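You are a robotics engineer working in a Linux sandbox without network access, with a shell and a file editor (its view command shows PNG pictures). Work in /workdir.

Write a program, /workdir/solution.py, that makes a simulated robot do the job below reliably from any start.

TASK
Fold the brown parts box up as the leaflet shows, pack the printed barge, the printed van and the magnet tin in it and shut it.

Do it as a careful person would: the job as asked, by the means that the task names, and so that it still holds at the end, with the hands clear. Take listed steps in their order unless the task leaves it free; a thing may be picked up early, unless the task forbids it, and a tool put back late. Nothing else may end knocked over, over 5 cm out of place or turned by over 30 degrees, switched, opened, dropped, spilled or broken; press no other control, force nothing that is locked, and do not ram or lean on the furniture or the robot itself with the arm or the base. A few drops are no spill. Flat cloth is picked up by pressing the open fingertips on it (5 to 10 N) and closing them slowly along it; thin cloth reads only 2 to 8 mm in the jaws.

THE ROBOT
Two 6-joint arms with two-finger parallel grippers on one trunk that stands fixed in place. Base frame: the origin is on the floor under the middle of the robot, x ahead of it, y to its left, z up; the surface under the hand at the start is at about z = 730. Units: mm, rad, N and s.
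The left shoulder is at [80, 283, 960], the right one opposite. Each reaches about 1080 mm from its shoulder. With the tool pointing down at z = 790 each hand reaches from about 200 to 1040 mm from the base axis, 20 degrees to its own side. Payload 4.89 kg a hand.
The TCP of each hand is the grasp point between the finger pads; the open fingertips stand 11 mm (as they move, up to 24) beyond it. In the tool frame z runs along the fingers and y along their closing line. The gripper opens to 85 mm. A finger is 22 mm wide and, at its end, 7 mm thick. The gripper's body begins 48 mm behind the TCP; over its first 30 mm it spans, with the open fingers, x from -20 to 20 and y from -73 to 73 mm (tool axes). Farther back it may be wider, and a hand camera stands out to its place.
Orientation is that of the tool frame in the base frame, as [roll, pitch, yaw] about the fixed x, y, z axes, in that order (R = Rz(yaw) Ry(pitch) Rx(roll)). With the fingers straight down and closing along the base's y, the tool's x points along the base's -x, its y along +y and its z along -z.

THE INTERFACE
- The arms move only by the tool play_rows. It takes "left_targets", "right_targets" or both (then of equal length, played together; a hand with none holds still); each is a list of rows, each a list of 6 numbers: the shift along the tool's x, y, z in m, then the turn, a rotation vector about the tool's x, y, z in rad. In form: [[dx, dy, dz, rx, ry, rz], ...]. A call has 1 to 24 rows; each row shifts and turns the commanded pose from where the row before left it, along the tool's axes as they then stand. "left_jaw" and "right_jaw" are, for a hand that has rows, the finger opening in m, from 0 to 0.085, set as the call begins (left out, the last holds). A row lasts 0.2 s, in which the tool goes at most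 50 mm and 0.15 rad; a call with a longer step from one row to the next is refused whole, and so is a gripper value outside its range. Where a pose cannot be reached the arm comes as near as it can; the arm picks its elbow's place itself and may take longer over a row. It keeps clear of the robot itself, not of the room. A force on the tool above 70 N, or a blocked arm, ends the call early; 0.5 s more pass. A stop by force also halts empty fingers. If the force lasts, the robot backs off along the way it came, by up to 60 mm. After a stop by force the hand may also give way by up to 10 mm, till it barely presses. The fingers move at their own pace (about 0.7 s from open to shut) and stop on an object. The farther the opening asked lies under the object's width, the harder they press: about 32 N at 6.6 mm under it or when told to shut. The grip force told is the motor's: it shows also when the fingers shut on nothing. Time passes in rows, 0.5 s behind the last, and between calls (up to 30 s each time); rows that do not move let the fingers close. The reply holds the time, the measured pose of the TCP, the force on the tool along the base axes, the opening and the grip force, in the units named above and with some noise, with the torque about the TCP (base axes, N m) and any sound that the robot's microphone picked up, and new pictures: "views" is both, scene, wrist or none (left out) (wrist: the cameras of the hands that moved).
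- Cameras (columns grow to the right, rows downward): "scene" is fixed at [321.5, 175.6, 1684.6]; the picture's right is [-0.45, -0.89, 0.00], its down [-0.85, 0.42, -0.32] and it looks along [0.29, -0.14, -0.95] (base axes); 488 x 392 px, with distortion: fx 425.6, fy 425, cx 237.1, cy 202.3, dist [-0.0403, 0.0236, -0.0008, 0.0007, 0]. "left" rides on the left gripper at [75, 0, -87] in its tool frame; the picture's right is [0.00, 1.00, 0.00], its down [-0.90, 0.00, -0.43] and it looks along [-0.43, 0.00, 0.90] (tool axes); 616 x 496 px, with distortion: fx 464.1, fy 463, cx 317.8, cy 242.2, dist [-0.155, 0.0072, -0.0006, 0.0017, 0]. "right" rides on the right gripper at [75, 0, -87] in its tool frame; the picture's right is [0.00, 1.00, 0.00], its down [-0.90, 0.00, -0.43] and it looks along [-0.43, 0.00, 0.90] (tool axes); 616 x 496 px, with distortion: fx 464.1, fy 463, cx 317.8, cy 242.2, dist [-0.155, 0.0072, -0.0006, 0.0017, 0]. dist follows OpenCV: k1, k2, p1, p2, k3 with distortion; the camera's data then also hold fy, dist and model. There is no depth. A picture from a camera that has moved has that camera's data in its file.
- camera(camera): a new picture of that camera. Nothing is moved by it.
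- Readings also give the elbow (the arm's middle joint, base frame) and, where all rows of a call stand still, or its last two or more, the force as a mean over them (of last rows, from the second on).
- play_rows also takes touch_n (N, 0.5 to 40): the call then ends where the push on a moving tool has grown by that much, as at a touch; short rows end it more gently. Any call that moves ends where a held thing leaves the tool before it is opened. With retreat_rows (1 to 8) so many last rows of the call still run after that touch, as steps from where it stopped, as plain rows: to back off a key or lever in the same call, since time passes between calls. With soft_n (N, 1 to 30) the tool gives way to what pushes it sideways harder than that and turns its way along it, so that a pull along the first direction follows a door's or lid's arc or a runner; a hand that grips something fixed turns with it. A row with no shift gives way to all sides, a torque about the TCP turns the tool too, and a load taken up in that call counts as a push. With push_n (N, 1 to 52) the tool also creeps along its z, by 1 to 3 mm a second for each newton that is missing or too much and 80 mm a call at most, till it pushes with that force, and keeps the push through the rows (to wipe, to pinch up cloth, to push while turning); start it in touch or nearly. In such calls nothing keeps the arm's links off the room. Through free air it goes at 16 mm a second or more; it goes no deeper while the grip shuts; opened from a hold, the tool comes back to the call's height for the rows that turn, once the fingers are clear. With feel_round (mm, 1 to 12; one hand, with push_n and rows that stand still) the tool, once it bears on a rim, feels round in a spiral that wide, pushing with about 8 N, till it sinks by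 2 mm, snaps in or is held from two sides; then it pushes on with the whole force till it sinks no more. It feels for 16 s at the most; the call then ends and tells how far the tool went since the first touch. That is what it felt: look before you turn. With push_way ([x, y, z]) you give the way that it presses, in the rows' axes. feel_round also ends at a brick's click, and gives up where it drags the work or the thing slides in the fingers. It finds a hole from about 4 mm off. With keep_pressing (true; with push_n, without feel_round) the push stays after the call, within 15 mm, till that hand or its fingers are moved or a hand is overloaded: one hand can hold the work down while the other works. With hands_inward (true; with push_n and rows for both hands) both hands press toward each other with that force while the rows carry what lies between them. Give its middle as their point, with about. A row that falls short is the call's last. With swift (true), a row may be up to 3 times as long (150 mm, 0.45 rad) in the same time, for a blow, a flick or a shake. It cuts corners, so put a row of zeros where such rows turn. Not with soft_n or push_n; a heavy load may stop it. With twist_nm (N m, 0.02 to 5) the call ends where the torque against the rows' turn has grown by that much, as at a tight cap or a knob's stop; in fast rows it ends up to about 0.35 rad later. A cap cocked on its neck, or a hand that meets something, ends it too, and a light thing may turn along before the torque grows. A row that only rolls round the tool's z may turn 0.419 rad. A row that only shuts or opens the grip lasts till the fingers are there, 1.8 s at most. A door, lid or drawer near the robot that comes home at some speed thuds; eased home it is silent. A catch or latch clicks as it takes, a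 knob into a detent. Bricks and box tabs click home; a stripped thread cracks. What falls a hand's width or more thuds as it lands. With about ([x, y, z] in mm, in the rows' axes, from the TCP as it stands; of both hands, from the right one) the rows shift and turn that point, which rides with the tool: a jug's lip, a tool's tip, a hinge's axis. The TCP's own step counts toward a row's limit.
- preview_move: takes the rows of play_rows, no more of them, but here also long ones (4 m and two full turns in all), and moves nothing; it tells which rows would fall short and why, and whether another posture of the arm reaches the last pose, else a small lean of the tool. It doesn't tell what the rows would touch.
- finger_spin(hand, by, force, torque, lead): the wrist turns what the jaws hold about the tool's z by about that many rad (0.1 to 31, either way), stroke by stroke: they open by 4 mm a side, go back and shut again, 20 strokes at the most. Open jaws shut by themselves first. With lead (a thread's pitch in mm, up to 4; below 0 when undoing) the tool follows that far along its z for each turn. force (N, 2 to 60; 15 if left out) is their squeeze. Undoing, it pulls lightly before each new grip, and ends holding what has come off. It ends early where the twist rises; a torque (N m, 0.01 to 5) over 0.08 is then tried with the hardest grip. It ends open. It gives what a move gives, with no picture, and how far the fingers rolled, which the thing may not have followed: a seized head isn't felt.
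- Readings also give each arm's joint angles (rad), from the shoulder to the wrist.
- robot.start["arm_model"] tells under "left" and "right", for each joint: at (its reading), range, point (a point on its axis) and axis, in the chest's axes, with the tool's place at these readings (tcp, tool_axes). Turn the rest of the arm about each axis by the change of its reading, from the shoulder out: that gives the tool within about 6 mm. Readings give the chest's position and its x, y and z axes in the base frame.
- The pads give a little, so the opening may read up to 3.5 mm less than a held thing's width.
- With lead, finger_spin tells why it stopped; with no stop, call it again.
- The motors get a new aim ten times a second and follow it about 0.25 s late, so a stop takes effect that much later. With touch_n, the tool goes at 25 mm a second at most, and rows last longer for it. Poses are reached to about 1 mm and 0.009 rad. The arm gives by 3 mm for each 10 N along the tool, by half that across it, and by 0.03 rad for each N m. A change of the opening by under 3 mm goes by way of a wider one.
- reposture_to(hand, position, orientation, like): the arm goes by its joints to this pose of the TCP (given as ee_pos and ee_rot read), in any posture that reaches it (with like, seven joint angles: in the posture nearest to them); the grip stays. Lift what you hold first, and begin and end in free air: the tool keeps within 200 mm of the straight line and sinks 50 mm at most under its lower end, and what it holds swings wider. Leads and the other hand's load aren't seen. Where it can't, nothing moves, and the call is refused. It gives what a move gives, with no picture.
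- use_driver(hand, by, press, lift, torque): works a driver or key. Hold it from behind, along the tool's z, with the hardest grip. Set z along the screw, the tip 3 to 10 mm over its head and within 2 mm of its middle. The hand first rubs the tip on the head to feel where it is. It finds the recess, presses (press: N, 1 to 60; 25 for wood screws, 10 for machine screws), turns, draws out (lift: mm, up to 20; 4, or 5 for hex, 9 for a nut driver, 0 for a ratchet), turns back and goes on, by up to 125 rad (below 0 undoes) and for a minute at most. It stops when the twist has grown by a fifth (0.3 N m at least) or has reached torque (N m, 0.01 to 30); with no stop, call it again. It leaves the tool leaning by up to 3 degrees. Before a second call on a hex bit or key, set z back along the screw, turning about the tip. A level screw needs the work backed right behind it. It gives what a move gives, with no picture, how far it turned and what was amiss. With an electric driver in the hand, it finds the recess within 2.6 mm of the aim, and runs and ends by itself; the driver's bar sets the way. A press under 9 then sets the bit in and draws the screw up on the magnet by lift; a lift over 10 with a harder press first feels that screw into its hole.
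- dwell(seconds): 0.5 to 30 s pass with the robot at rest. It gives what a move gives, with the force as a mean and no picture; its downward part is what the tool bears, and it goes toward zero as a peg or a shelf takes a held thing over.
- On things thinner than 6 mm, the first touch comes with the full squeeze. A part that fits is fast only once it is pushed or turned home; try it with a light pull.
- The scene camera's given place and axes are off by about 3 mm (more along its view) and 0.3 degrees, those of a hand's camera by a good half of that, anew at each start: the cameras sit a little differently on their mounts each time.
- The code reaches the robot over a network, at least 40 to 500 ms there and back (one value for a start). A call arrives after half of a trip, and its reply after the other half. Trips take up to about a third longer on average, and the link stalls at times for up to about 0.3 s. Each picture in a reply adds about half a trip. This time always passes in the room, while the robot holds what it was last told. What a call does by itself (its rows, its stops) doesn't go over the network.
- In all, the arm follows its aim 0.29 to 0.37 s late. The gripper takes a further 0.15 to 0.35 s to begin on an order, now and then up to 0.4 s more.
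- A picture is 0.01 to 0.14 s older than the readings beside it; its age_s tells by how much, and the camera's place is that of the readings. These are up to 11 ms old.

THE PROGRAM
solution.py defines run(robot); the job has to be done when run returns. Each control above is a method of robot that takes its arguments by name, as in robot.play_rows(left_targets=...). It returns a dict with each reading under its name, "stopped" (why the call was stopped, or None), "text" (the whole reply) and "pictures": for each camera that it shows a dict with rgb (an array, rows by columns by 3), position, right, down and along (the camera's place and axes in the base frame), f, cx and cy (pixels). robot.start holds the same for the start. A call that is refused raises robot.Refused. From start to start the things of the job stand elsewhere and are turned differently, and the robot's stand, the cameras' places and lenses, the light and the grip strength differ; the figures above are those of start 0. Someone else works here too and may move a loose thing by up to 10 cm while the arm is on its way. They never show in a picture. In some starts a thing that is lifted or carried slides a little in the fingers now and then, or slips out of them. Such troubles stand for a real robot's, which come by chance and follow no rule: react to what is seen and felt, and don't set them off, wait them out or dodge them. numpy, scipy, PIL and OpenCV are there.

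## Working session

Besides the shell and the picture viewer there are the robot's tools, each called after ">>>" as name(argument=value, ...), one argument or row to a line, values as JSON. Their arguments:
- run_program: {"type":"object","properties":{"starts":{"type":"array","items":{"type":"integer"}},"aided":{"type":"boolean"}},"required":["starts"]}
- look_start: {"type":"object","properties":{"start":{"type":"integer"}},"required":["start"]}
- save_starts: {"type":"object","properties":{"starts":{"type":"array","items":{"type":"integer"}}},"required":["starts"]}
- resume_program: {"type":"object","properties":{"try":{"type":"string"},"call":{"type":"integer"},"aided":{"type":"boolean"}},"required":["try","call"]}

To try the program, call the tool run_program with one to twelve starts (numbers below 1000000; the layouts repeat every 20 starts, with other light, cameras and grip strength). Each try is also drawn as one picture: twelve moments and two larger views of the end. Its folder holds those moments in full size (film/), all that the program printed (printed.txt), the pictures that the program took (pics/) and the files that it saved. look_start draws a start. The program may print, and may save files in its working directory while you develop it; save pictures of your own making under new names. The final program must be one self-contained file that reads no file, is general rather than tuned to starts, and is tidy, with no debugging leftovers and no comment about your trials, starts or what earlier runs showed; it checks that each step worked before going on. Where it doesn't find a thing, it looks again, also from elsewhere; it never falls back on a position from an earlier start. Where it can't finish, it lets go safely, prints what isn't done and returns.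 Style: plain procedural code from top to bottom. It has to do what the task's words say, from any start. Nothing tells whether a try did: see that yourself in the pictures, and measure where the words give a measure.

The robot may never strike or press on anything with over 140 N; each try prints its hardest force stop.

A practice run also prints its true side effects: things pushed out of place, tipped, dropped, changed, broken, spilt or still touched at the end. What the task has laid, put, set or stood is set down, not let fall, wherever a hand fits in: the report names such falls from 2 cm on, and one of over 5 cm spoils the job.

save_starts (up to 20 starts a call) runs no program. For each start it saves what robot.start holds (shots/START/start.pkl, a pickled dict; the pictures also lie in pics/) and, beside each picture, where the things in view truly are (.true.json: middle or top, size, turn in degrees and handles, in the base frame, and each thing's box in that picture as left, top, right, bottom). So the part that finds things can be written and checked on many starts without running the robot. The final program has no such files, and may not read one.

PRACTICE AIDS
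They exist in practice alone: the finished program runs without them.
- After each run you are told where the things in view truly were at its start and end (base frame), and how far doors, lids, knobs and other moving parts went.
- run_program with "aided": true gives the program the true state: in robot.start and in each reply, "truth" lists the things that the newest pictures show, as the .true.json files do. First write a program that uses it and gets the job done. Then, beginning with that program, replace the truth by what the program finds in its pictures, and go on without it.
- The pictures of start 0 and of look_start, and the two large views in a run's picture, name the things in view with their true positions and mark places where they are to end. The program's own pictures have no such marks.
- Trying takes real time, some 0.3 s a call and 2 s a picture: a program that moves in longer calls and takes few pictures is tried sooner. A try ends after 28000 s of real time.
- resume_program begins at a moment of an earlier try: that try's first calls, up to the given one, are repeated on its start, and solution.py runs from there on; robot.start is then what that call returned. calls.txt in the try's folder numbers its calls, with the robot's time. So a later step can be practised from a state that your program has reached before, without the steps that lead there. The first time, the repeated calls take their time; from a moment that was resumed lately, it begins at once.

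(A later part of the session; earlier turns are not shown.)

```bash
cd /workdir && cat src/p1_base.py src/p5_paths.py
```

```text
"""Fold the parts box, pack the barge, the van and the tin in it, and shut it.

Lengths are in mm, forces in N and angles in degrees.  A pose is a 4 x 4 matrix.  The box
frame lies on the table under the middle of the box's floor, x to its right, y toward its lid.
"""
from types import SimpleNamespace

import cv2
import numpy as np
from scipy.spatial import cKDTree
from scipy.spatial.transform import Rotation

HANDS = {'left': 1, 'right': -1}
OTHER = {'left': 'right', 'right': 'left'}
UP = np.array([0.0, 0.0, 1.0])
FRONT, BACK = (0, -1), (0, 1)
CARD = 3.0
MAP_MIDDLE, MAP_HALF = (600, -100), 800
CELL = 0.4  # map cells to the mm

# Each item: its length, width and height, then its middle and the heading of its length in the
# box, and whether the jaws close along its length.
ITEMS = {
    'van': ((48, 24, 19), (27, -16), 0, False),
    'barge': ((86, 31, 18), (-40, 4), 90, False),
    'tin': ((54, 40, 17), (27, 26), 0, True),
}


def both_halves(points):
    """An outline that is symmetric in x, from its right half."""
    return points + [(-x, y) for x, y in points[::-1]]


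# Each panel of the flat blank: its parent, a point of its crease, the way out from it, its outline.
PANELS = {
    'floor': (None, None, None, both_halves([(81.5, -61.5), (81.5, 61.5)])),
    'front wall': ('floor', (0, -61.5), FRONT, both_halves([(83, -106.5), (83, -61.5)])),
    'wall top': ('front wall', (0, -106.5), FRONT, both_halves([(78.5, -113.2), (78.5, -106.5)])),
    'inner wall': ('wall top', (0, -113.2), FRONT, both_halves(
        [(27, -156), (27, -159), (62, -159), (62, -156), (76, -156), (76, -113.2)])),
    'back wall': ('floor', (0, 61.5), BACK, both_halves([(83, 61.5), (83, 106.5)])),
    'lid': ('back wall', (0, 106.5), BACK, both_halves([(77, 106.5), (77, 219.6)])),
    'flap': ('lid', (0, 219.6), BACK, both_halves([(72, 219.6), (72, 240), (60, 257)])),
}
for _name, _sign in (('right', 1), ('left', -1)):
    for _panel, _parent, (_x, _y), (_dx, _dy), _outline in (
        ('side', 'floor', (81.5, 0), (1, 0), [(81.5, -58.5), (126.5, -58.5), (126.5, 58.5), (81.5, 58.5)]),
        ('front ear', _name + ' side', (104, -58.5), FRONT,
         [(84.5, -58.5), (84.5, -116), (115, -116), (124.5, -96), (124.5, -58.5)]),
        ('back ear', _name + ' side', (104, 58.5), BACK,
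         [(84.5, 58.5), (84.5, 110.5), (115, 110.5), (124.5, 91), (124.5, 58.5)]),
        ('wing', 'lid', (77, 176), (1, 0),
         [(77, 113), (93, 119), (102, 131), (114.5, 153), (114.5, 199), (77, 213)]),
    ):
        PANELS[f'{_name} {_panel}'] = (
            _parent, (_sign * _x, _y), (_sign * _dx, _dy), [(_sign * x, y) for x, y in _outline])

state = SimpleNamespace()


class Trouble(Exception):
    """A step could not be done."""


# ------------------------------------------------------------------------------------ geometry

def unit(vector):
    vector = np.asarray(vector, float)
    return vector / np.linalg.norm(vector, axis=-1, keepdims=True)


def heading(angle):
    return np.array([np.cos(np.radians(angle)), np.sin(np.radians(angle))])


def bearing(vector):
    return np.degrees(np.arctan2(vector[1], vector[0]))


def wrapped(angle, period=360):
    return (angle + period / 2) % period - period / 2


def level(xy, z=0.0):
    return np.array([xy[0], xy[1], z], float)


def pose(position, axes):
    matrix = np.eye(4)
    matrix[:3, :3], matrix[:3, 3] = axes, position
    return matrix


def shifted(poses, offset):
    return pose(offset, np.eye(3)) @ poses


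def carried(frame, points):
    return np.asarray(points, float) @ frame[:3, :3].T + frame[:3, 3]


def table_frame(place):
    """The frame on the table at a place (x, y, heading)."""
    cos, sin = heading(place[2])
    return pose(level(place, state.table), [[cos, -sin, 0], [sin, cos, 0], [0, 0, 1]])


def tool_axes(out, lean=0.0):
    """Fingers down, the camera toward `out`, and the wrist leaning that way."""
    out = unit(level(out))
    cos, sin = heading(lean)
    x, z = out * cos - UP * sin, -out * sin - UP * cos
    return np.column_stack([x, np.cross(z, x), z])


def tip_depth(opening):
    """How far the fingertips stand beyond the TCP."""
    return np.sqrt(57.15 ** 2 - (opening / 2 - 4.9) ** 2) - 32.05


def box_faces(folds):
    """Both faces of every panel in the box frame, for the given crease angles."""
    frames, faces = {}, {}
    for name, (parent, crease, out, outline) in PANELS.items():
        frames[name] = frames.get(parent, np.eye(4))
        if folds.get(name):
            turn = cv2.Rodrigues(np.array([out[1], -out[0], 0]) * np.radians(folds[name]))[0]
            pivot = level(crease, CARD / 2)
            frames[name] = frames[name] @ pose(pivot - turn @ pivot, turn)
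        corners = [(x, y, z) for z in (0, CARD) for x, y in outline]
        faces[name] = carried(frames[name], corners).reshape(2, -1, 3)
    return faces


# ------------------------------------------------------------------- tool paths in the box frame

FLOOR_EDGE = 61.5
WALL = 45.0
LID = 114.6


def fingers(crease, out, point, lean=0.0, corner=-1):
    """Shut fingers, narrow side to the box, with the tip's inner (-1) or outer (+1) corner at a
    point given as (outward, upward) from a crease."""
    axes = tool_axes(out, lean)
    where = level(crease, CARD / 2) + level(out) * point[0] + UP * point[1]
    return pose(where - axes @ (10 * corner, 0, 23), axes)


def at_front(point, lean, corner=-1):
    return fingers((0, -FLOOR_EDGE), FRONT, point, lean, corner)


def at_back(point, lean, corner=-1):
    return fingers((0, FLOOR_EDGE), BACK, point, lean, corner)


def behind(angle, distance):
    """Where the tip's corner is when it bears on the outer face of a panel raised to this angle."""
    return distance * heading(angle) - 2.5 * heading(angle + 90)


def on_lid(wall, lid, distance):
    return WALL * heading(wall) + behind(wall + lid, distance)


def on_inner_wall(wall, top, inner, distance=34):
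    return WALL * heading(wall) + 6.7 * heading(wall + top) + behind(wall + top + inner, distance)


def sweep_path(crease, out, length, top, lean=20, depth=11):
    """Get under a panel that stands off the table, and fold it over to `top`."""
    path = []
    for angle in np.linspace(15, top, int((top - 15) / 7) + 2):
        tilt = max(0, min(np.interp(angle, [25, 60], [min(10, lean), lean]), 174 - angle))
        if angle < 90 - tilt:
            point = (length * heading(angle) - 1.5 * heading(angle + 90)
                     - depth * heading(90 - tilt) + heading(-tilt))
        else:
            point = behind(angle, length - depth)
        lowest = 20 * np.sin(np.radians(tilt)) + 3.5
        if angle < 57 and point[1] < lowest:
            point = point + (lowest - point[1]) * np.array([np.tan(np.radians(tilt)), 1])
        path.append(fingers(crease, out, point, tilt))
    return np.array([shifted(path[0], level(out) * 8)] + path)


def ear_path(side, end, side_angle):
    """Swing an ear of a raised side inward, far enough that it springs back to square."""
    axes = tool_axes((side, 0), 10)
    crease = np.array([side * (81.5 + 26 / np.tan(np.radians(side_angle))), end * 58.5, 16])
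    tip = np.array([(a * x, b * y, 0) for x, y in ((11, 6.5), (7, 12)) for a in (1, -1) for b in (1, -1)])
    path = []
    for angle in np.linspace(-35, 162, 22):
        cos, sin = heading(angle)
        along, normal = np.array([-side * sin, end * cos, 0]), np.array([-side * cos, -end * sin, 0])
        where = crease + 38 * along - normal * (1.5 + (tip @ axes.T @ normal).max())
        path.append(pose(where - 24 * axes[:, 2], axes))


def jaws_at_front(reach, rise, lean, opening, way):
    """Open jaws astride the front wall, with the outer pad's tip at (reach, rise) from its crease."""
    along = level((0, np.sin(np.radians(lean))), -np.cos(np.radians(lean)))
    point = np.array([reach, rise]) + heading(180 - lean) * opening / 2 + heading(90 - lean) * tip_depth(opening)
    axes = np.column_stack([(way, 0, 0), np.cross(along, (way, 0, 0)), along])
    return pose((0, -FLOOR_EDGE - point[0], CARD / 2 + point[1]), axes)


def holding(tip, out, lean=30):
    axes = tool_axes(out, lean)
    return pose(np.array(tip, float) - 24 * axes[:, 2], axes)


def holds_at(point, away):
    """Ways to pin the flat card at a point, leaning more or less away from the other hand."""
    return np.array([holding(level(point, CARD + 5), heading(bearing(away) + turn))
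                     for turn in (0, 30, -30, 60, -60)])


OVER_INNER_WALL = np.array(
    [at_front(point, 10) for point in ((98, 11), (90, 11), (84, 20), (75, 33), (58, 51), (38, 64),
                                       (16, 71), (-10, 70), (-33, 63))] + [at_front((-42, 57), 10, 1)])
CREASE_INNER_WALL = np.array(
    [at_front(on_inner_wall(*angles), 5, 1)
     for angles in ((92, 70, 18), (86, 82, 20), (82, 90, 25), (84, 90, 40), (86, 90, 55), (88, 90, 70))])
LEAVE_INNER_WALL = np.array(
    [at_front(on_inner_wall(*angles), 5, 1)
     for angles in ((86, 90, 55), (84, 80, 40), (80, 60, 35), (60, 45, 25), (40, 35, 15))])
GATHER = ((30, 38, 54), (29, 20, 45), (25, 5, 37), (21, 0, 28), (16, 0, 24), (8, 0, 24))
WALL_HOLD = holding((0, -62, 49.5), FRONT, 45)
RAISE_BACK_WALL = np.array(
    [at_back(on_lid(*place), lean) for place, lean in (
        ((0, 62, 112), 0), ((0, 64, 106), 15), ((0, 68, 95), 30), ((0, 70, 50), 38), ((0, 72, 20), 40),
        ((5, 65, 20), 40), ((20, 52, 24), 38), ((40, 45, 30), 34), ((60, 42, 36), 30), ((80, 42, 43), 30),
        ((92, 44, 50), 30))])
BRING_LID = np.array(
    [at_back(on_lid(*place), 30) for place in (
        (35, 30, 25), (45, 35, 25), (55, 42, 25), (65, 48, 25), (75, 52, 25), (86, 54, 27), (89, 56, 40),
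        (89, 57, 62))])
TUCK_FLAP = np.array([at_front((-FLOOR_EDGE - y, z - CARD / 2), 6)
                      for y, z in ((-85, 84), (-72, 82), (-66, 75), (-58, 64), (-49, 53))])
LOWER_LID = np.array([at_back(on_lid(89, lid, 42), 30, 1) for lid in (63, 69, 75, 81)])
PRESS_LID = np.array([at_back(on_lid(89, lid, distance), 30, 1) for lid, distance in ((87, 44), (92, 50))])


def step(out, holds, paths, footing, hand_ways=((),)):
    """What the planner needs to know of a step: the way out, the holder's choices, the worker's
    path with its choices, and the points where the worker needs the table."""
    return SimpleNamespace(out=out, holds=holds, footing=footing,
                           poses=np.concatenate([[*path[::3], path[-1]] for path in paths]),
                           ways=[np.reshape(way, (-1, 4, 4)) for way in hand_ways])


def side_step(side):
    crease, out = (81.5 * side, 0), (side, 0)
    paths = [[fingers(crease, out, (WALL + 6, 0))], sweep_path(crease, out, WALL, 152),
             ear_path(side, -1, 78), ear_path(side, 1, 78)]
    return step(out, holds_at((-18 * side, 0), (-side, 0)), paths, [(145 * side, 0)])


def wing_step(side):
    crease, out = (77 * side, 176), (side, 0)
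    paths = [[fingers(crease, out, (43.5, 0))], sweep_path(crease, out, 37.5, 170, depth=9)]
    return step(out, holds_at((-14 * side, 162), (-side, 0)), paths, [(133 * side, 176)])


STEPS = {
    'right side': side_step(1),
    'left side': side_step(-1),
    'front': step(FRONT, holds_at((0, 30), BACK),
                  [[at_front((100, 0), 0)], OVER_INNER_WALL, CREASE_INNER_WALL], [(0, -170)],
                  [[jaws_at_front(*place, way) for place in ((45, 22, 45, 75), (1, 30, 38, 54), (1, 8, 0, 24))]
                   for way in (1, -1)]),
    'right wing': wing_step(1),
    'left wing': wing_step(-1),
    'lid': step(BACK, WALL_HOLD[None],
                [[at_back((206, 0), 0)], [at_back((214, 5), 0)], RAISE_BACK_WALL, BRING_LID, PRESS_LID],
                [(0, 275)]),
}
```

```bash
cd /workdir && cat src/p7_motion.py
```

```text
# -------------------------------------------------------------------------------------- motion

def apart(first, second):
    """The shift and the turn (a rotation vector in the first pose's axes) between two poses."""
    return second[:3, 3] - first[:3, 3], Rotation.from_matrix(first[:3, :3].T @ second[:3, :3]).as_rotvec()


def split_rows(paths, stride):
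    """Cut the hands' paths into rows of equal number, with the pose that each row ends at."""
    rows, reached = {hand: [] for hand in paths}, {hand: [state.aim[hand]] for hand in paths}
    for targets in zip(*paths.values()):
        gaps = {hand: apart(reached[hand][-1], target) for hand, target in zip(paths, targets)}
        count = 1 + int(max(max(np.linalg.norm(shift) / stride, np.linalg.norm(turn) / 0.13)
                            for shift, turn in gaps.values()) - 1e-6)
        for hand, (shift, turn) in gaps.items():
            for _ in range(count):
                position, axes = reached[hand][-1][:3, 3], reached[hand][-1][:3, :3]
                rows[hand].append(np.r_[axes.T @ shift / count / 1000, turn / count].tolist())
                axes = axes @ Rotation.from_rotvec(turn / count).as_matrix()
                reached[hand].append(pose(position + shift / count, axes))
    return rows, reached


def play(paths, stride=40, jaw=None, **options):
    """Move the hands through their poses, `stride` mm a row; true if an asked-for touch ended it."""
    rows, reached = split_rows(paths, stride)
    count = len(next(iter(rows.values())))
    for first in range(0, count, 24):
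        arguments = {hand + '_targets': rows[hand][first:first + 24] for hand in paths}
        if jaw is not None:
            arguments.update({hand + '_jaw': jaw / 1000 for hand in paths})
        state.reading = state.robot.play_rows(**arguments, **options)
        stopped = state.reading['stopped']
        for hand in paths:
            state.aim[hand] = measured(hand) if stopped else reached[hand][min(first + 24, count)]
        if stopped and 'left the tool' in stopped:
            if state.load:
                raise Trouble(f'the {state.load} slipped out of the fingers')
            return play({hand: path[-1:] for hand, path in paths.items()}, stride, jaw, **options)
        if stopped and 'touch_n' not in options:
            raise Trouble(stopped)
        if stopped:
            return True
    return False


def move(hand, poses, stride=40, rest=0, **options):
    """Move one hand through poses and keep it at the last for `rest` rows."""
    poses = list(np.reshape(poses, (-1, 4, 4)))
    return play({hand: poses + poses[-1:] * rest}, stride, **options)


def nudge(hand, offset, stride=40, **options):
    return move(hand, shifted(state.aim[hand], offset), stride, **options)


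def glide(hand, poses, stride=40, **options):
    """A move that ends in free air, where the arm's small offset and the force's zero are taken anew."""
    move(hand, poses, stride, rest=3, **options)
    if np.linalg.norm(apart(state.aim[hand], measured(hand))[0]) > 20:
        raise Trouble(f'the {hand} arm fell short')
    state.aim[hand], state.zero[hand] = measured(hand), np.array(state.reading[hand + '_force'])


def force(hand, direction):
    """The force on a hand along a direction of the box frame."""
    return (state.reading[hand + '_force'] - state.zero[hand]) @ placed(np.eye(4))[:3, :3] @ direction


def opening(hand):
    return state.reading[hand + '_opening']


def placed(poses):
    """Poses of the box frame in the base frame."""
    return table_frame(state.box) @ poses


def raised(poses, height):
    return shifted(poses, UP * height)


def blend(hand, start, end):
    """Poses from one to the other, with the wrist spinning the way that keeps it inside its range."""
    spins = arm_joints(hand, np.array([start, end])).spin
    tilt = np.degrees(np.linalg.norm(end[:3, 2] - start[:3, 2]))
    count = 2 + int(max(np.linalg.norm(end[:3, 3] - start[:3, 3]) / 35, (abs(spins[1] - spins[0]) + tilt) / 6))
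    poses = np.linspace(start, end, count)
    along = poses[:, :3, 2] = unit(poses[:, :3, 2])
    link = arm_joints(hand, poses).link
    cos, sin = heading(np.linspace(*spins, count))[:, :, None]
    poses[:, :3, 0] = -link * cos - np.cross(along, link) * sin
    poses[:, :3, 1] = np.cross(along, poses[:, :3, 0])
    return poses[1:]


def things(without=None):
    """Point clouds of all that a hand must keep clear of."""
    points = [item_points(name, place) for name, place in state.items.items() if name != without]
    if state.box is not None:
        points.append(carried(table_frame(state.box), box_points(state.folds)))
    return [state.scenery] + ([cKDTree(np.concatenate(points))] if points else [])


def routes(hand, start, end):
    """Waypoints worth trying between two poses, the plainest first."""
    def above(point, height):
        return raised(point, max(0, state.table + height - point[2, 3]))

    yield [start, end]
    if state.load:
        for angle in (-90, -45, -135, 0, 180):
            via = pose(level(state.box[:2] + 170 * heading(state.box[2] + angle), start[2, 3]), end[:3, :3])
            if on_map(state.room, via[:3, 3]) > 10:
                yield [start, via, end]
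    for height in (130, 220, 310):
        yield [start, above(start, height), above(end, height), end]
    for height in (220, 310):
        for x, y in ((0, 130), (-130, 130), (-130, 0), (-130, 260), (0, 260), (130, 130)):
            aside = (x, y * HANDS[hand], 0)
            first, last = above(start, height), above(end, height)
            yield [start, first, shifted(first, aside), shifted(last, aside), last, end]


def travel(hand, target, jaw=None):
    """Take a hand to a pose through free air."""
    start, obstacles, other = state.aim[hand], things(state.load), spheres_now(OTHER[hand])
    width = np.clip(max(opening(hand), jaw or 0), 0, 85)
    options = []
    for route in routes(hand, start, target):
        legs = [blend(hand, a, b) for a, b in zip(route, route[1:]) if not np.allclose(a, b)]
        path = np.concatenate([start[None], *legs, target[None]])
        room = clearance(hand, path, width, obstacles, other)
        steps = np.arange(len(path))
        wanted = np.minimum(np.minimum(room[0] + steps, room[-1] + steps[::-1]) - 2, 25 if state.load else 12)
        options.append(((room - wanted).min(), path[1:]))
        if options[-1][0] >= 0:
            break
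    margin, path = max(options, key=lambda option: option[0])
    if margin < -12:
        raise Trouble(f'the {hand} hand has no free way')
    glide(hand, path, jaw=jaw)


def park(hand):
    """Take a hand out of the way, to its own side."""
    for x, y in ((310, 480), (230, 660), (110, 780)):
        spot = np.array([x, y * HANDS[hand]])
        if state.box is None or np.linalg.norm(spot - state.box[:2]) > 430:
            break
    target = pose(level(spot, state.table + 320), tool_axes((60, 420 * HANDS[hand]) - spot))
    if np.linalg.norm(apart(state.aim[hand], target)[0]) > 20:
        travel(hand, target)


def withdraw(hand, height=70):
    """Lift a hand straight off the work."""
    glide(hand, raised(state.aim[hand], height), 15)


def pin(hand, hold):
    """Press the box down with shut fingers, and keep pressing."""
    travel(hand, raised(hold, 70), jaw=0)
    touched = move(hand, raised(hold, -12), 4, touch_n=3)
    if not touched or state.aim[hand][2, 3] > hold[2, 3] + 8:
        withdraw(hand)
        raise Trouble('the box is not where it was seen')
    state.pinning = hand
    move(hand, state.aim[hand], rest=2, push_n=25, push_way=(-hold[2, :3]).tolist(), keep_pressing=True)


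def unpin():
    hand, state.pinning = state.pinning, None
    if hand:
        state.aim[hand][:3, 3] = measured(hand)[:3, 3]
        glide(hand, raised(state.aim[hand], 22))


# ------------------------------------------------------------------------------------- looking

def take_picture(name):
    picture = dict(state.robot.camera(camera=name)['pictures'][name], name=name)
    picture['position'] = picture['position'] + state.mounts[name] @ [picture['right'], picture['down']]
    picture['arms'] = [(centre, radius + 4) for centres, radii, _ in map(spheres_now, HANDS)
                       for centre, radius in zip(centres[0], radii)]
    return picture


def look_from(hand, poses, jaw=0):
    """Take a hand's picture from the first of these poses that it can take."""
    room = clearance(hand, np.array(poses), jaw, things(), spheres_now(OTHER[hand]))
    if room.max() < 0:
        raise Trouble(f'the {hand} hand cannot look there')
    travel(hand, poses[np.argmax(np.minimum(room, 10))], jaw)
    return take_picture(hand)


def overhead(hand, spot, height):
    """Poses with the camera looking straight down on a spot or short of it, the handiest first."""
    found = []
    for short in (0, 70, 140):
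        above = level(spot[:2] + short * unit((60, 420 * HANDS[hand]) - spot[:2]), state.table + height)
        poses = np.array([pose(above - axes @ (75, 0, -87), axes)
                          for axes in (tool_axes(heading(angle), -25) for angle in range(0, 360, 30))])
        found += list(poses[np.argsort(abs(arm_joints(hand, poses).spin))])
    return found


def look_down(hand, spot, height):
    park(OTHER[hand])
    return look_from(hand, overhead(hand, np.array(spot, float), height))


def nearer_hand(spot):
    return 'left' if spot[1] > 0 else 'right'


def box_point(point):
    return carried(table_frame(state.box), level(point))


def see_box(picture, loose=()):
    """Find the box in a picture, near where it was or else anywhere; true if it was found."""
    sure, fair = (0.55, 0.45) if picture['name'] == 'scene' else (0.8, 0.6)
    fits = [] if state.box is None else [fit_box(picture, state.box, state.folds, loose)]
    if not fits or fits[0].agreement < sure:
        middle, half = (MAP_MIDDLE, 550) if state.box is None else (state.box, 200)
        fits += [fit_box(picture, place, state.folds, loose) for place in search_box(picture, middle, half)]
    best = max(fits, key=lambda fit: fit.agreement)
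    if best.agreement < fair:
        return False
    state.box, state.folds, state.colours[picture['name']] = best.place, best.folds, best.colour
    return True


def inspect(loose=(), focus=(0, 40), hand=None):
    """Look at the box from above, with the other hand out of the way, and return the picture."""
    hand = hand or nearer_hand(state.box)
    for hand, height in ((hand, 380), (OTHER[hand], 460)):
        picture = look_down(hand, box_point(focus), height)
        if see_box(picture, loose):
            return picture
    raise Trouble('the box is not to be seen')


def camera_plane(picture):
    return np.array([picture['right'], picture['down']])[:, :2]


def set_camera_right(picture, shift):
    """Correct a camera's place so that what it showed moves by this shift."""
    state.mounts[picture['name']] = state.mounts[picture['name']] + camera_plane(picture) @ shift
    picture['position'] = picture['position'] + level(shift)


def calibrate():
    """Set the hands' cameras right by views of the blank from opposite sides; return the views."""
    hand = nearer_hand(state.box)
    for _ in range(3):
        pictures, places = [look_down(hand, box_point((0, 49)), 460)], []
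        across = state.aim[hand][:3, 0]
        poses = overhead(hand, box_point((0, 49)), 460)
        pictures.append(look_from(hand, sorted(poses, key=lambda view: round(view[:3, 0] @ across))))
        pictures.append(look_down(OTHER[hand], box_point((0, 49)), 460))
        for picture in pictures:
            if see_box(picture):
                places.append(state.box[:2])
        if len(places) == 3 and np.ptp(places, axis=0).max() < 14:
            first, second = camera_plane(pictures[0]).T, camera_plane(pictures[1]).T
            true_place = places[0] + first @ np.linalg.lstsq(first - second, places[1] - places[0], None)[0]
            set_camera_right(pictures[1], true_place - places[1])
            set_camera_right(pictures[2], true_place - places[2])
            state.box[:2] = true_place
            return pictures[1:]
    raise Trouble('the views of the box do not agree')


def survey():
    """Find the blank, set the cameras right by it, and map the table."""
    for hand in HANDS:
        glide(hand, raised(state.aim[hand], max(0, state.table + 320 - state.aim[hand][2, 3])), jaw=0)
        park(hand)
    spots = [(550, 0), (500, -300), (500, 300), (350, -150), (700, -150)]
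    found = see_box(take_picture('scene'))
    while spots and not found:
        spot = spots.pop(0)
        found = see_box(look_down(nearer_hand(spot), spot, 520))
    if not found:
        raise Trouble('the box is not to be seen')
    pictures = calibrate()
    for hand in HANDS:
        park(hand)
    scene = take_picture('scene')
    place = state.box
    if see_box(scene) and np.linalg.norm(place[:2] - state.box[:2]) < 25:
        set_camera_right(scene, place[:2] - state.box[:2])
        state.box = place
    for picture in pictures + [scene]:
        add_to_map(picture)
    finish_map()
    return scene


def note_items(picture, names, middle, half, scale):
    """Note those of these items that the picture shows, and return their names."""
    found = find_items(picture, names, middle, half, scale)
    state.items.update(found)
    return set(found)


def locate_items(names, scene=None):
    """Find these items on the table: with the scene camera, or else with the hands' cameras."""
    if scene is None:
        for hand in HANDS:
            park(hand)
        scene = take_picture('scene')
    missing = set(names) - note_items(scene, names, state.box, 620, 0.5)
    spots = [state.box[:2] + 270 * heading(angle) for angle in range(0, 360, 45)] + [state.box[:2]]
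    spots.sort(key=lambda spot: -on_map(state.room, spot))
    for spot in [state.items[name][:2] for name in missing if name in state.items] + spots:
        if missing and on_map(distance_from(state.support), spot) < 40 * CELL:
            picture = look_down(nearer_hand(spot), spot, 460)
            add_to_map(picture)
            finish_map()
            missing -= note_items(picture, missing, spot, 400, 0.7)
    if missing:
        raise Trouble(f'the {" and the ".join(missing)} cannot be found')
    for name in names:
        spot = np.int32((state.items[name][:2] - MAP_MIDDLE + MAP_HALF) * CELL)
        state.bare |= cv2.circle(np.zeros(state.bare.shape, np.uint8), spot, int(45 * CELL), 1, -1) > 0
    finish_map()
```

```bash
cd /workdir && cat src/p8_steps.py src/p9_run.py src/dev.py dev/f1.py
```

```text
# ------------------------------------------------------------------------- handling the items

def grip_pose(name, place, angle, height):
    """The tool astride an item, with its camera toward `angle` and its fingertips at this height."""
    return pose(level(place, state.table + height + tip_depth(grip_width(name))), tool_axes(heading(angle)))


def grip_width(name):
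    size, _, _, lengthwise = ITEMS[name]
    return size[0] if lengthwise else size[1]


def grip_choices(hand, name, place, spare, obstacles):
    """Both ways round to hold an item at this place, each with the room it leaves, the best first."""
    choices = []
    for turn in (0, 180):
        grip = grip_pose(name, place, place[2] + 90 * ITEMS[name][3] + turn, 3)
        room = clearance(hand, [grip, raised(grip, 110)], grip_width(name) + spare, obstacles).min()
        choices.append((min(room, 5) - abs(arm_joints(hand, grip[None]).spin[0]) / 100, grip))
    return sorted(choices, key=lambda choice: -choice[0])


def standing_things(without):
    """What a hand that grips or sets down an item must miss, apart from the box's low parts."""
    card = box_points(state.folds)
    points = [carried(table_frame(state.box), card[card[:, 2] > 30])]
    points += [item_points(name, place) for name, place in state.items.items() if name != without]
    return [state.scenery, cKDTree(np.concatenate(points))]


def pick(name, goal):
    """Grip an item with the hand that can best take it to its goal, and return that hand."""
    def rating(hand):
        return (sum(grip_choices(hand, name, place, 20, standing_things(name))[0][0]
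                    for place in (state.items[name], goal)) + HANDS[hand] * state.items[name][1] / 300)

    hand, width = max(HANDS, key=rating), grip_width(name)
    park(OTHER[hand])
    for _ in range(3):
        expected = state.items[name]
        above = raised(grip_choices(hand, name, expected, 20, standing_things(name))[0][1], 110)
        travel(hand, above, jaw=85)
        if not note_items(take_picture(hand), [name], expected, 170, 1.0):
            raise Trouble(f'the {name} is not where it was seen')
        place = state.items[name]
        if np.linalg.norm(place[:2] - expected[:2]) < 15 and abs(wrapped(place[2] - expected[2], 180)) < 25:
            break
    angle = bearing(above[:3, 0])
    grip = grip_pose(name, place, angle + wrapped(place[2] + 90 * ITEMS[name][3] - angle, 180),
                     3 + CARD * in_box(place))
    glide(hand, raised(grip, 60), 20, jaw=width + (14 if in_box(place) else 22))
    if move(hand, grip, 5, touch_n=5):
        nudge(hand, UP)
        if state.aim[hand][2, 3] > grip[2, 3] + 7:
            withdraw(hand)
            raise Trouble(f'the fingers landed on something beside the {name}')
    move(hand, state.aim[hand], rest=5, jaw=0)
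    if not 0.55 * width < opening(hand) < width + 5:
        move(hand, state.aim[hand], rest=4, jaw=min(85, width + 22))
        withdraw(hand)
        raise Trouble(f'the fingers missed the {name}')
    state.load = name
    return hand


def in_box(place):
    return bool(np.all(abs(carried(np.linalg.inv(table_frame(state.box)), level(place))[:2]) < (80, 58)))


def set_down(hand, name, goal):
    """Carry the held item over to its goal, lower it till it touches, and let go."""
    width, floor = opening(hand), CARD * in_box(goal)
    gripped = state.aim[hand][2, 3] - CARD * in_box(state.items[name])
    target = grip_choices(hand, name, goal, 8, standing_things(name))[0][1]
    target[2, 3] = gripped + floor
    glide(hand, raised(state.aim[hand], 64), 10)
    travel(hand, raised(target, 64 - floor))
    if opening(hand) < 0.55 * grip_width(name):
        raise Trouble(f'the {name} slipped out of the fingers')
    move(hand, raised(target, -4), 4, touch_n=2.5)
    if state.aim[hand][2, 3] > target[2, 3] + 12:
        withdraw(hand, 64 + gripped - state.aim[hand][2, 3])
        return False
    state.load, state.items[name] = None, np.array(goal)
    move(hand, state.aim[hand], rest=4, jaw=max(width, opening(hand)) + 9)
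    glide(hand, raised(state.aim[hand], 80), 10)
    return True


def shift_item(name, goal):
    """Move an item to a place; where something is in the way there, put it back."""
    hand = pick(name, goal)
    if not set_down(hand, name, goal):
        origin = state.items[name]
        set_down(hand, name, origin)
        raise Trouble(f'the {name} met something on its way down')


def free_spot(name, zone):
    """The nearest roomy place for an item outside the zone that the box needs."""
    here = state.items[name]
    spots = here[:2] + np.mgrid[-450:451:15, -450:451:15].reshape(2, -1).T
    others = [place[:2] for other, place in state.items.items() if other != name]
    card = cKDTree(carried(table_frame(state.box), box_points(state.folds))[:, :2])
    room = np.minimum(np.minimum(zone.query(spots)[0], card.query(spots)[0]) - 25, on_map(state.room, spots))
    room = np.minimum(room, cKDTree(others).query(spots)[0] - 45) - ITEMS[name][0][0] / 2
    cost = np.linalg.norm(spots - here[:2], axis=1) + 8 * np.maximum(30 - room, 0)
    for index in np.argsort(cost)[:300]:
        place = np.array([*spots[index], here[2]])
        if room[index] > 0 and any(grip_choices(hand, name, place, 20, standing_things(name))[0][0] > 0
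                                   for hand in HANDS):
            return place
    raise Trouble(f'there is no room to put the {name} aside')


def slide_box(place):
    """Slide the box over the table under light pressure."""
    holds = slide_holds(place)
    for hand in HANDS:
        park(hand)
    for hand, hold in holds.items():
        travel(hand, raised(placed(hold), 70), jaw=0)
    for hand, hold in holds.items():
        touched = move(hand, raised(placed(hold), -10), 4, touch_n=2)
        if not touched or state.aim[hand][2, 3] > placed(hold)[2, 3] + 8:
            raise Trouble('the box is not where it was seen')
    frames = np.array([table_frame(between) for between in slide_path(place)])
    pressed = {hand: raised(np.linalg.inv(frames[0]) @ state.aim[hand], -2.5) for hand in holds}
    play({hand: frames @ pressed[hand] for hand in holds}, 8)
    state.box = place
    play({hand: [raised(state.aim[hand], 70)] for hand in holds}, 12)
    inspect()


def make_room(names):
    """Move items aside and slide the box, as far as these steps need it."""
    for _ in range(6):
        place = best_place(names)
        zone = keep_out(names, place)
        hindering = [name for name, spot in state.items.items() if not in_box(spot) and in_the_way(zone, name, spot)]
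        for name in hindering:
            shift_item(name, free_spot(name, zone))
        if np.any(place != state.box):
            slide_box(place)
        if np.linalg.norm(state.box[:2] - place[:2]) < 6 and abs(state.box[2] - place[2]) < 3:
            return
    raise Trouble('the box does not stay where it is put')


# ------------------------------------------------------------------------------------- folding

def begin(name, focus):
    """Pin the box for a step, and let the working hand see exactly where it lies."""
    roles, expected = cast(name, state.box), state.box
    if roles.room < -6:
        raise Trouble('there is no room to work')
    park(roles.worker)
    pin(roles.holder, placed(roles.hold))
    out = bearing(STEPS[name].out)
    views = [pose(level(focus + further * heading(out), 230), tool_axes(heading(out + turn)))
             for further in (0, 35, 70) for turn in (0, 30, -30)]
    if not see_box(look_from(roles.worker, placed(np.array(views)))):
        raise Trouble('the box is not to be seen')
    if np.linalg.norm(state.box[:2] - expected[:2]) > 12 or abs(wrapped(state.box[2] - expected[2])) > 6:
        raise Trouble('the box is not where it was seen')
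    return roles


def end(roles):
    withdraw(roles.worker, 50)
    unpin()
    withdraw(roles.holder, 60)


def push_and_lift(hand, edge, out, length, top, push):
    """From the table, press a panel's edge toward its crease and swing it up by friction."""
    outward = placed(np.eye(4))[:3, :3] @ level(out)
    felt = 0
    for _ in range(4):
        move(hand, edge, 2, rest=3)
        felt = force(hand, level(out))
        if felt > push - 2:
            break
        edge = shifted(edge, -outward * min(3, (push - felt) / 2.5))
    else:
        return False
    radius = length + 1 - felt / 2.5
    path = []
    for angle in (2, 4, 7, *range(10, top + 1, 5)):
        reach, rise = radius * heading(angle) - (0.5 + np.radians(angle)) * heading(angle + 90)
        path.append(shifted(edge, outward * (reach - radius) + UP * (rise + 1)))
    move(hand, path, rest=2)
    return True


def touch_table(hand):
    """Lower shut fingers to the table, and return the height of their TCP there."""
    if move(hand, raised(state.aim[hand], state.table + 20 - state.aim[hand][2, 3]), 1, touch_n=2):
        return state.aim[hand][2, 3]
    raise Trouble('the fingers found no table')


def lift_edge(hand, crease, out, length, top=60, push=12):
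    """Raise a flat panel by its edge, so that it stays standing off the table."""
    beside = placed(fingers(crease, out, (length + 6, 7)))
    travel(hand, raised(beside, 60), jaw=0)
    for attempt in range(3):
        glide(hand, beside, 15)
        edge = placed(fingers(crease, out, (length - 2, 0)))
        edge[2, 3] = touch_table(hand) - 1 - 0.4 * attempt
        nudge(hand, UP * (edge[2, 3] - state.aim[hand][2, 3]))
        lifted = push_and_lift(hand, edge, out, length, top, push + 2 * attempt)
        lifted = lifted and force(hand, level(out) * heading(top)[0] + UP * heading(top)[1]) > 1.5
        nudge(hand, placed(np.eye(4))[:3, :3] @ level(out) * (length / 2 + 14), 10)
        if lifted:
            return
    raise Trouble('the edge would not come up')


def fold_over(hand, path, seconds):
    """Fold a panel well past square and hold it there, so that it springs back to about square."""
    path = placed(path)
    glide(hand, raised(path[0], 20))
    move(hand, path, 6, rest=3)
    state.reading = state.robot.dwell(seconds=seconds)
    move(hand, path[:5:-1], 10)
    withdraw(hand)


def fold_side(side):
    """Fold a side up and both its ears in."""
    label = 'right' if side > 0 else 'left'
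    name, ears = f'{label} side', [f'{label} front ear', f'{label} back ear']
    crease, out = (81.5 * side, 0), (side, 0)
    roles = begin(name, (90 * side, 40))
    hand = roles.worker
    if state.folds.get(name, 0) < 15:
        lift_edge(hand, crease, out, WALL)
    if state.folds.get(name, 0) < 65:
        fold_over(hand, sweep_path(crease, out, WALL, 152), 5)
    state.folds[name] = 77
    for ear, way in zip(ears, (-1, 1)):
        path = placed(ear_path(side, way, 78))
        glide(hand, raised(path[0], 55))
        move(hand, path, 15, rest=3)
        move(hand, path[:11:-1], 15)
        withdraw(hand, 55)
        state.folds[ear] = 90
    end(roles)
    inspect([name, *ears])
    if state.folds[name] < 62 or min(state.folds[ear] for ear in ears) < 45:
        raise Trouble(f'the {name} did not stay up with its ears in')


def fold_front():
    """Crease the inner wall, gather it and the front wall between the jaws, and press its tabs home."""
    roles = begin('front', (0, -100))
    hand = roles.worker
    if state.folds.get('front wall', 0) < 20:
        lift_edge(hand, (0, -110), FRONT, 46, top=70, push=9)
        glide(hand, raised(placed(OVER_INNER_WALL[0]), 20))
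        move(hand, placed(OVER_INNER_WALL), 7, rest=2)
        move(hand, placed(CREASE_INNER_WALL), 4, rest=2)
        state.reading = state.robot.dwell(seconds=3)
        move(hand, placed(LEAVE_INNER_WALL), 10)
        state.folds.update({'front wall': 40, 'wall top': 49, 'inner wall': 35})
        withdraw(hand, 50)

    def jaws(reach, rise, lean, width):
        return placed(jaws_at_front(reach, rise, lean, width, roles.way))

    travel(hand, jaws(70, 92, 45, 75), jaw=75)
    glide(hand, jaws(45, 22, 45, 75), 10)
    move(hand, [jaws(*point, 45, 75) for point in ((24, 22), (12, 28), (1, 30))], 6, rest=2)
    for rise, lean, width in GATHER:
        move(hand, jaws(1, rise, lean, width), 5, rest=3, jaw=width)
    move(hand, jaws(1.5, 7, 0, 14), 5, rest=7, jaw=0)
    for lean in (6, 12, 0):
        move(hand, jaws(1.5, 7, lean, 14), 5, rest=3)
    pinched = opening(hand)
    move(hand, state.aim[hand], rest=3, jaw=30)
    withdraw(hand, 40)
    state.folds.update({'front wall': 89, 'wall top': 85, 'inner wall': 95, 'right side': 86, 'left side': 86})
    end(roles)
    inspect(['front wall', 'right side', 'left side'])
    if pinched > 12 or state.folds['front wall'] < 80:
        raise Trouble('the tabs did not lock')


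def fold_wing(side):
    name = 'right wing' if side > 0 else 'left wing'
    crease, out = (77 * side, 176), (side, 0)
    roles = begin(name, (90 * side, 120))
    if state.folds.get(name, 0) < 15:
        lift_edge(roles.worker, crease, out, 37.5)
    fold_over(roles.worker, sweep_path(crease, out, 37.5, 170, depth=9), 2)
    state.folds[name] = 97
    end(roles)
    inspect([name], (0, 110))
    if state.folds[name] < 82:
        raise Trouble(f'the {name} did not stay up')


def start(robot):
    state.robot, state.reading = robot, robot.start
    state.aim = {hand: measured(hand) for hand in HANDS}
    state.zero = {hand: np.zeros(3) for hand in HANDS}
    state.mounts = {name: np.zeros(2) for name in ('scene', *HANDS)}
    state.table, state.box, state.folds, state.items, state.colours = 730.0, None, {}, {}, {}
    state.load = state.pinning = None
    state.scenery = cKDTree(np.zeros((1, 3)))
    size = int(2 * MAP_HALF * CELL)
    state.bare, state.covered, state.leaflets, state.mat = np.zeros((4, size, size), bool)


# ---- dev wrapper
import pickle as _pk, time as _t, traceback as _tb, os as _os
np.set_printoptions(suppress=True,precision=1,linewidth=200)
_L=open('log.txt','w')
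def log(*a): print(*a,file=_L); _L.flush()
_T={}; _N=[0]
class _R:
    def __init__(s,r): s.r=r; s.start=r.start
    def __getattr__(s,n):
        def f(**k):
            import sys
            fr=sys._getframe(1); names=[]
            while fr and len(names)<7:
                if fr.f_code.co_name not in('play','move','nudge','run','<module>','<lambda>'): names.append(fr.f_code.co_name)
                if fr.f_code.co_name=='run': break
                fr=fr.f_back
            r=getattr(s.r,n)(**k); _N[0]+=1
            t=r.get('truth')
            if t:
                t=t.get('things',t) if isinstance(t,dict) else t
                _T.clear(); _T.update({x['name'].replace('brown parts box ',''):x for x in t})
            if n=='camera':
                log(_N[0],'CAM',k['camera'],'<'.join(names[1:4]),' '.join(f"{''.join(w[0] for w in m.split())}={x['now']:.0f}" for m,x in sorted(_T.items()) if abs(x.get('now',0))>1))
            else:
                hs=[h for h in HANDS if h+'_targets' in k] or list(HANDS)
                B=table_frame(state.box) if state.box is not None else np.eye(4)
                heard=[l for l in r['text'].split('\n') if l.startswith('heard') or 'short' in l]
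                log(_N[0],'%.0fs'%r['clock'],'<'.join(names[:3]),*['%s %s F%s op%.1f'%(h[0],carried(np.linalg.inv(B),r[h+'_ee_pos']),np.array(r[h+'_force'])@B[:3,:3],r[h+'_opening']) for h in hs],(r['stopped'] or '')[:110],*heard)
            return r
        return f
def _wrap(name,after):
    f=globals()[name]
    def g(*a,**k):
        t=_t.time(); r=f(*a,**k); after(r,a,_t.time()-t); return r
    globals()[name]=g
def _box():
    b=_T.get('brown parts box')
    return ' err %s %.1f'%(state.box[:2]-b['centre'][:2],wrapped(state.box[2]-b['yaw'])) if b and state.box is not None else ''
_wrap('fit_box',lambda r,a,t:log('   fit %.2f'%r.agreement,r.place,{''.join(w[0] for w in n.split()):round(r.folds[n]) for n in (a[3] if len(a)>3 else ())},'%.1fs'%t))
_wrap('see_box',lambda r,a,t:log('   SEE',a[0]['name'],r,_box()))
_wrap('calibrate',lambda r,a,t:log('   CAL',state.mounts,_box()))
_wrap('best_place',lambda r,a,t:log('   PLACE',r,r-state.box,'%.0fs'%t))
_IN={'van':'printed van','tin':'magnet tin','barge':'printed barge'}
_wrap('find_items',lambda r,a,t:log('   ITEMS',list(a[1]),*['%s %s'%(n,(p[:2]-_T[_IN[n]]['centre'][:2],round(wrapped(p[2]-_T[_IN[n]]['yaw'],180))) if _IN[n] in _T else p) for n,p in r.items()]))
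def checkpoint(tag):
    d={k:v for k,v in vars(state).items() if k not in('robot','reading')}
    _pk.dump((_N[0],d),open('ck_%s.pkl'%tag,'wb')); log('== CHECKPOINT',tag,'call',_N[0])
def restore(robot,path):
    n,d=_pk.load(open(path,'rb')); vars(state).update(d); state.robot=robot; state.reading=robot.start; _N[0]=n
def peek(c):
    state.robot.camera(camera=c)
def run(robot):
    robot=_R(robot); start(robot)
    try:
        scene=survey(); locate_items(list(ITEMS),scene); checkpoint('survey')
        make_room(['right side','left side','front']); checkpoint('room1')
        fold_side(1); fold_side(-1); checkpoint('sides')
        fold_front(); checkpoint('front')
        make_room(['right wing','left wing','lid']); checkpoint('room2')
        fold_wing(1); fold_wing(-1); checkpoint('wings')
    except Exception:
        log(_tb.format_exc()); print(_tb.format_exc()[-300:])
```

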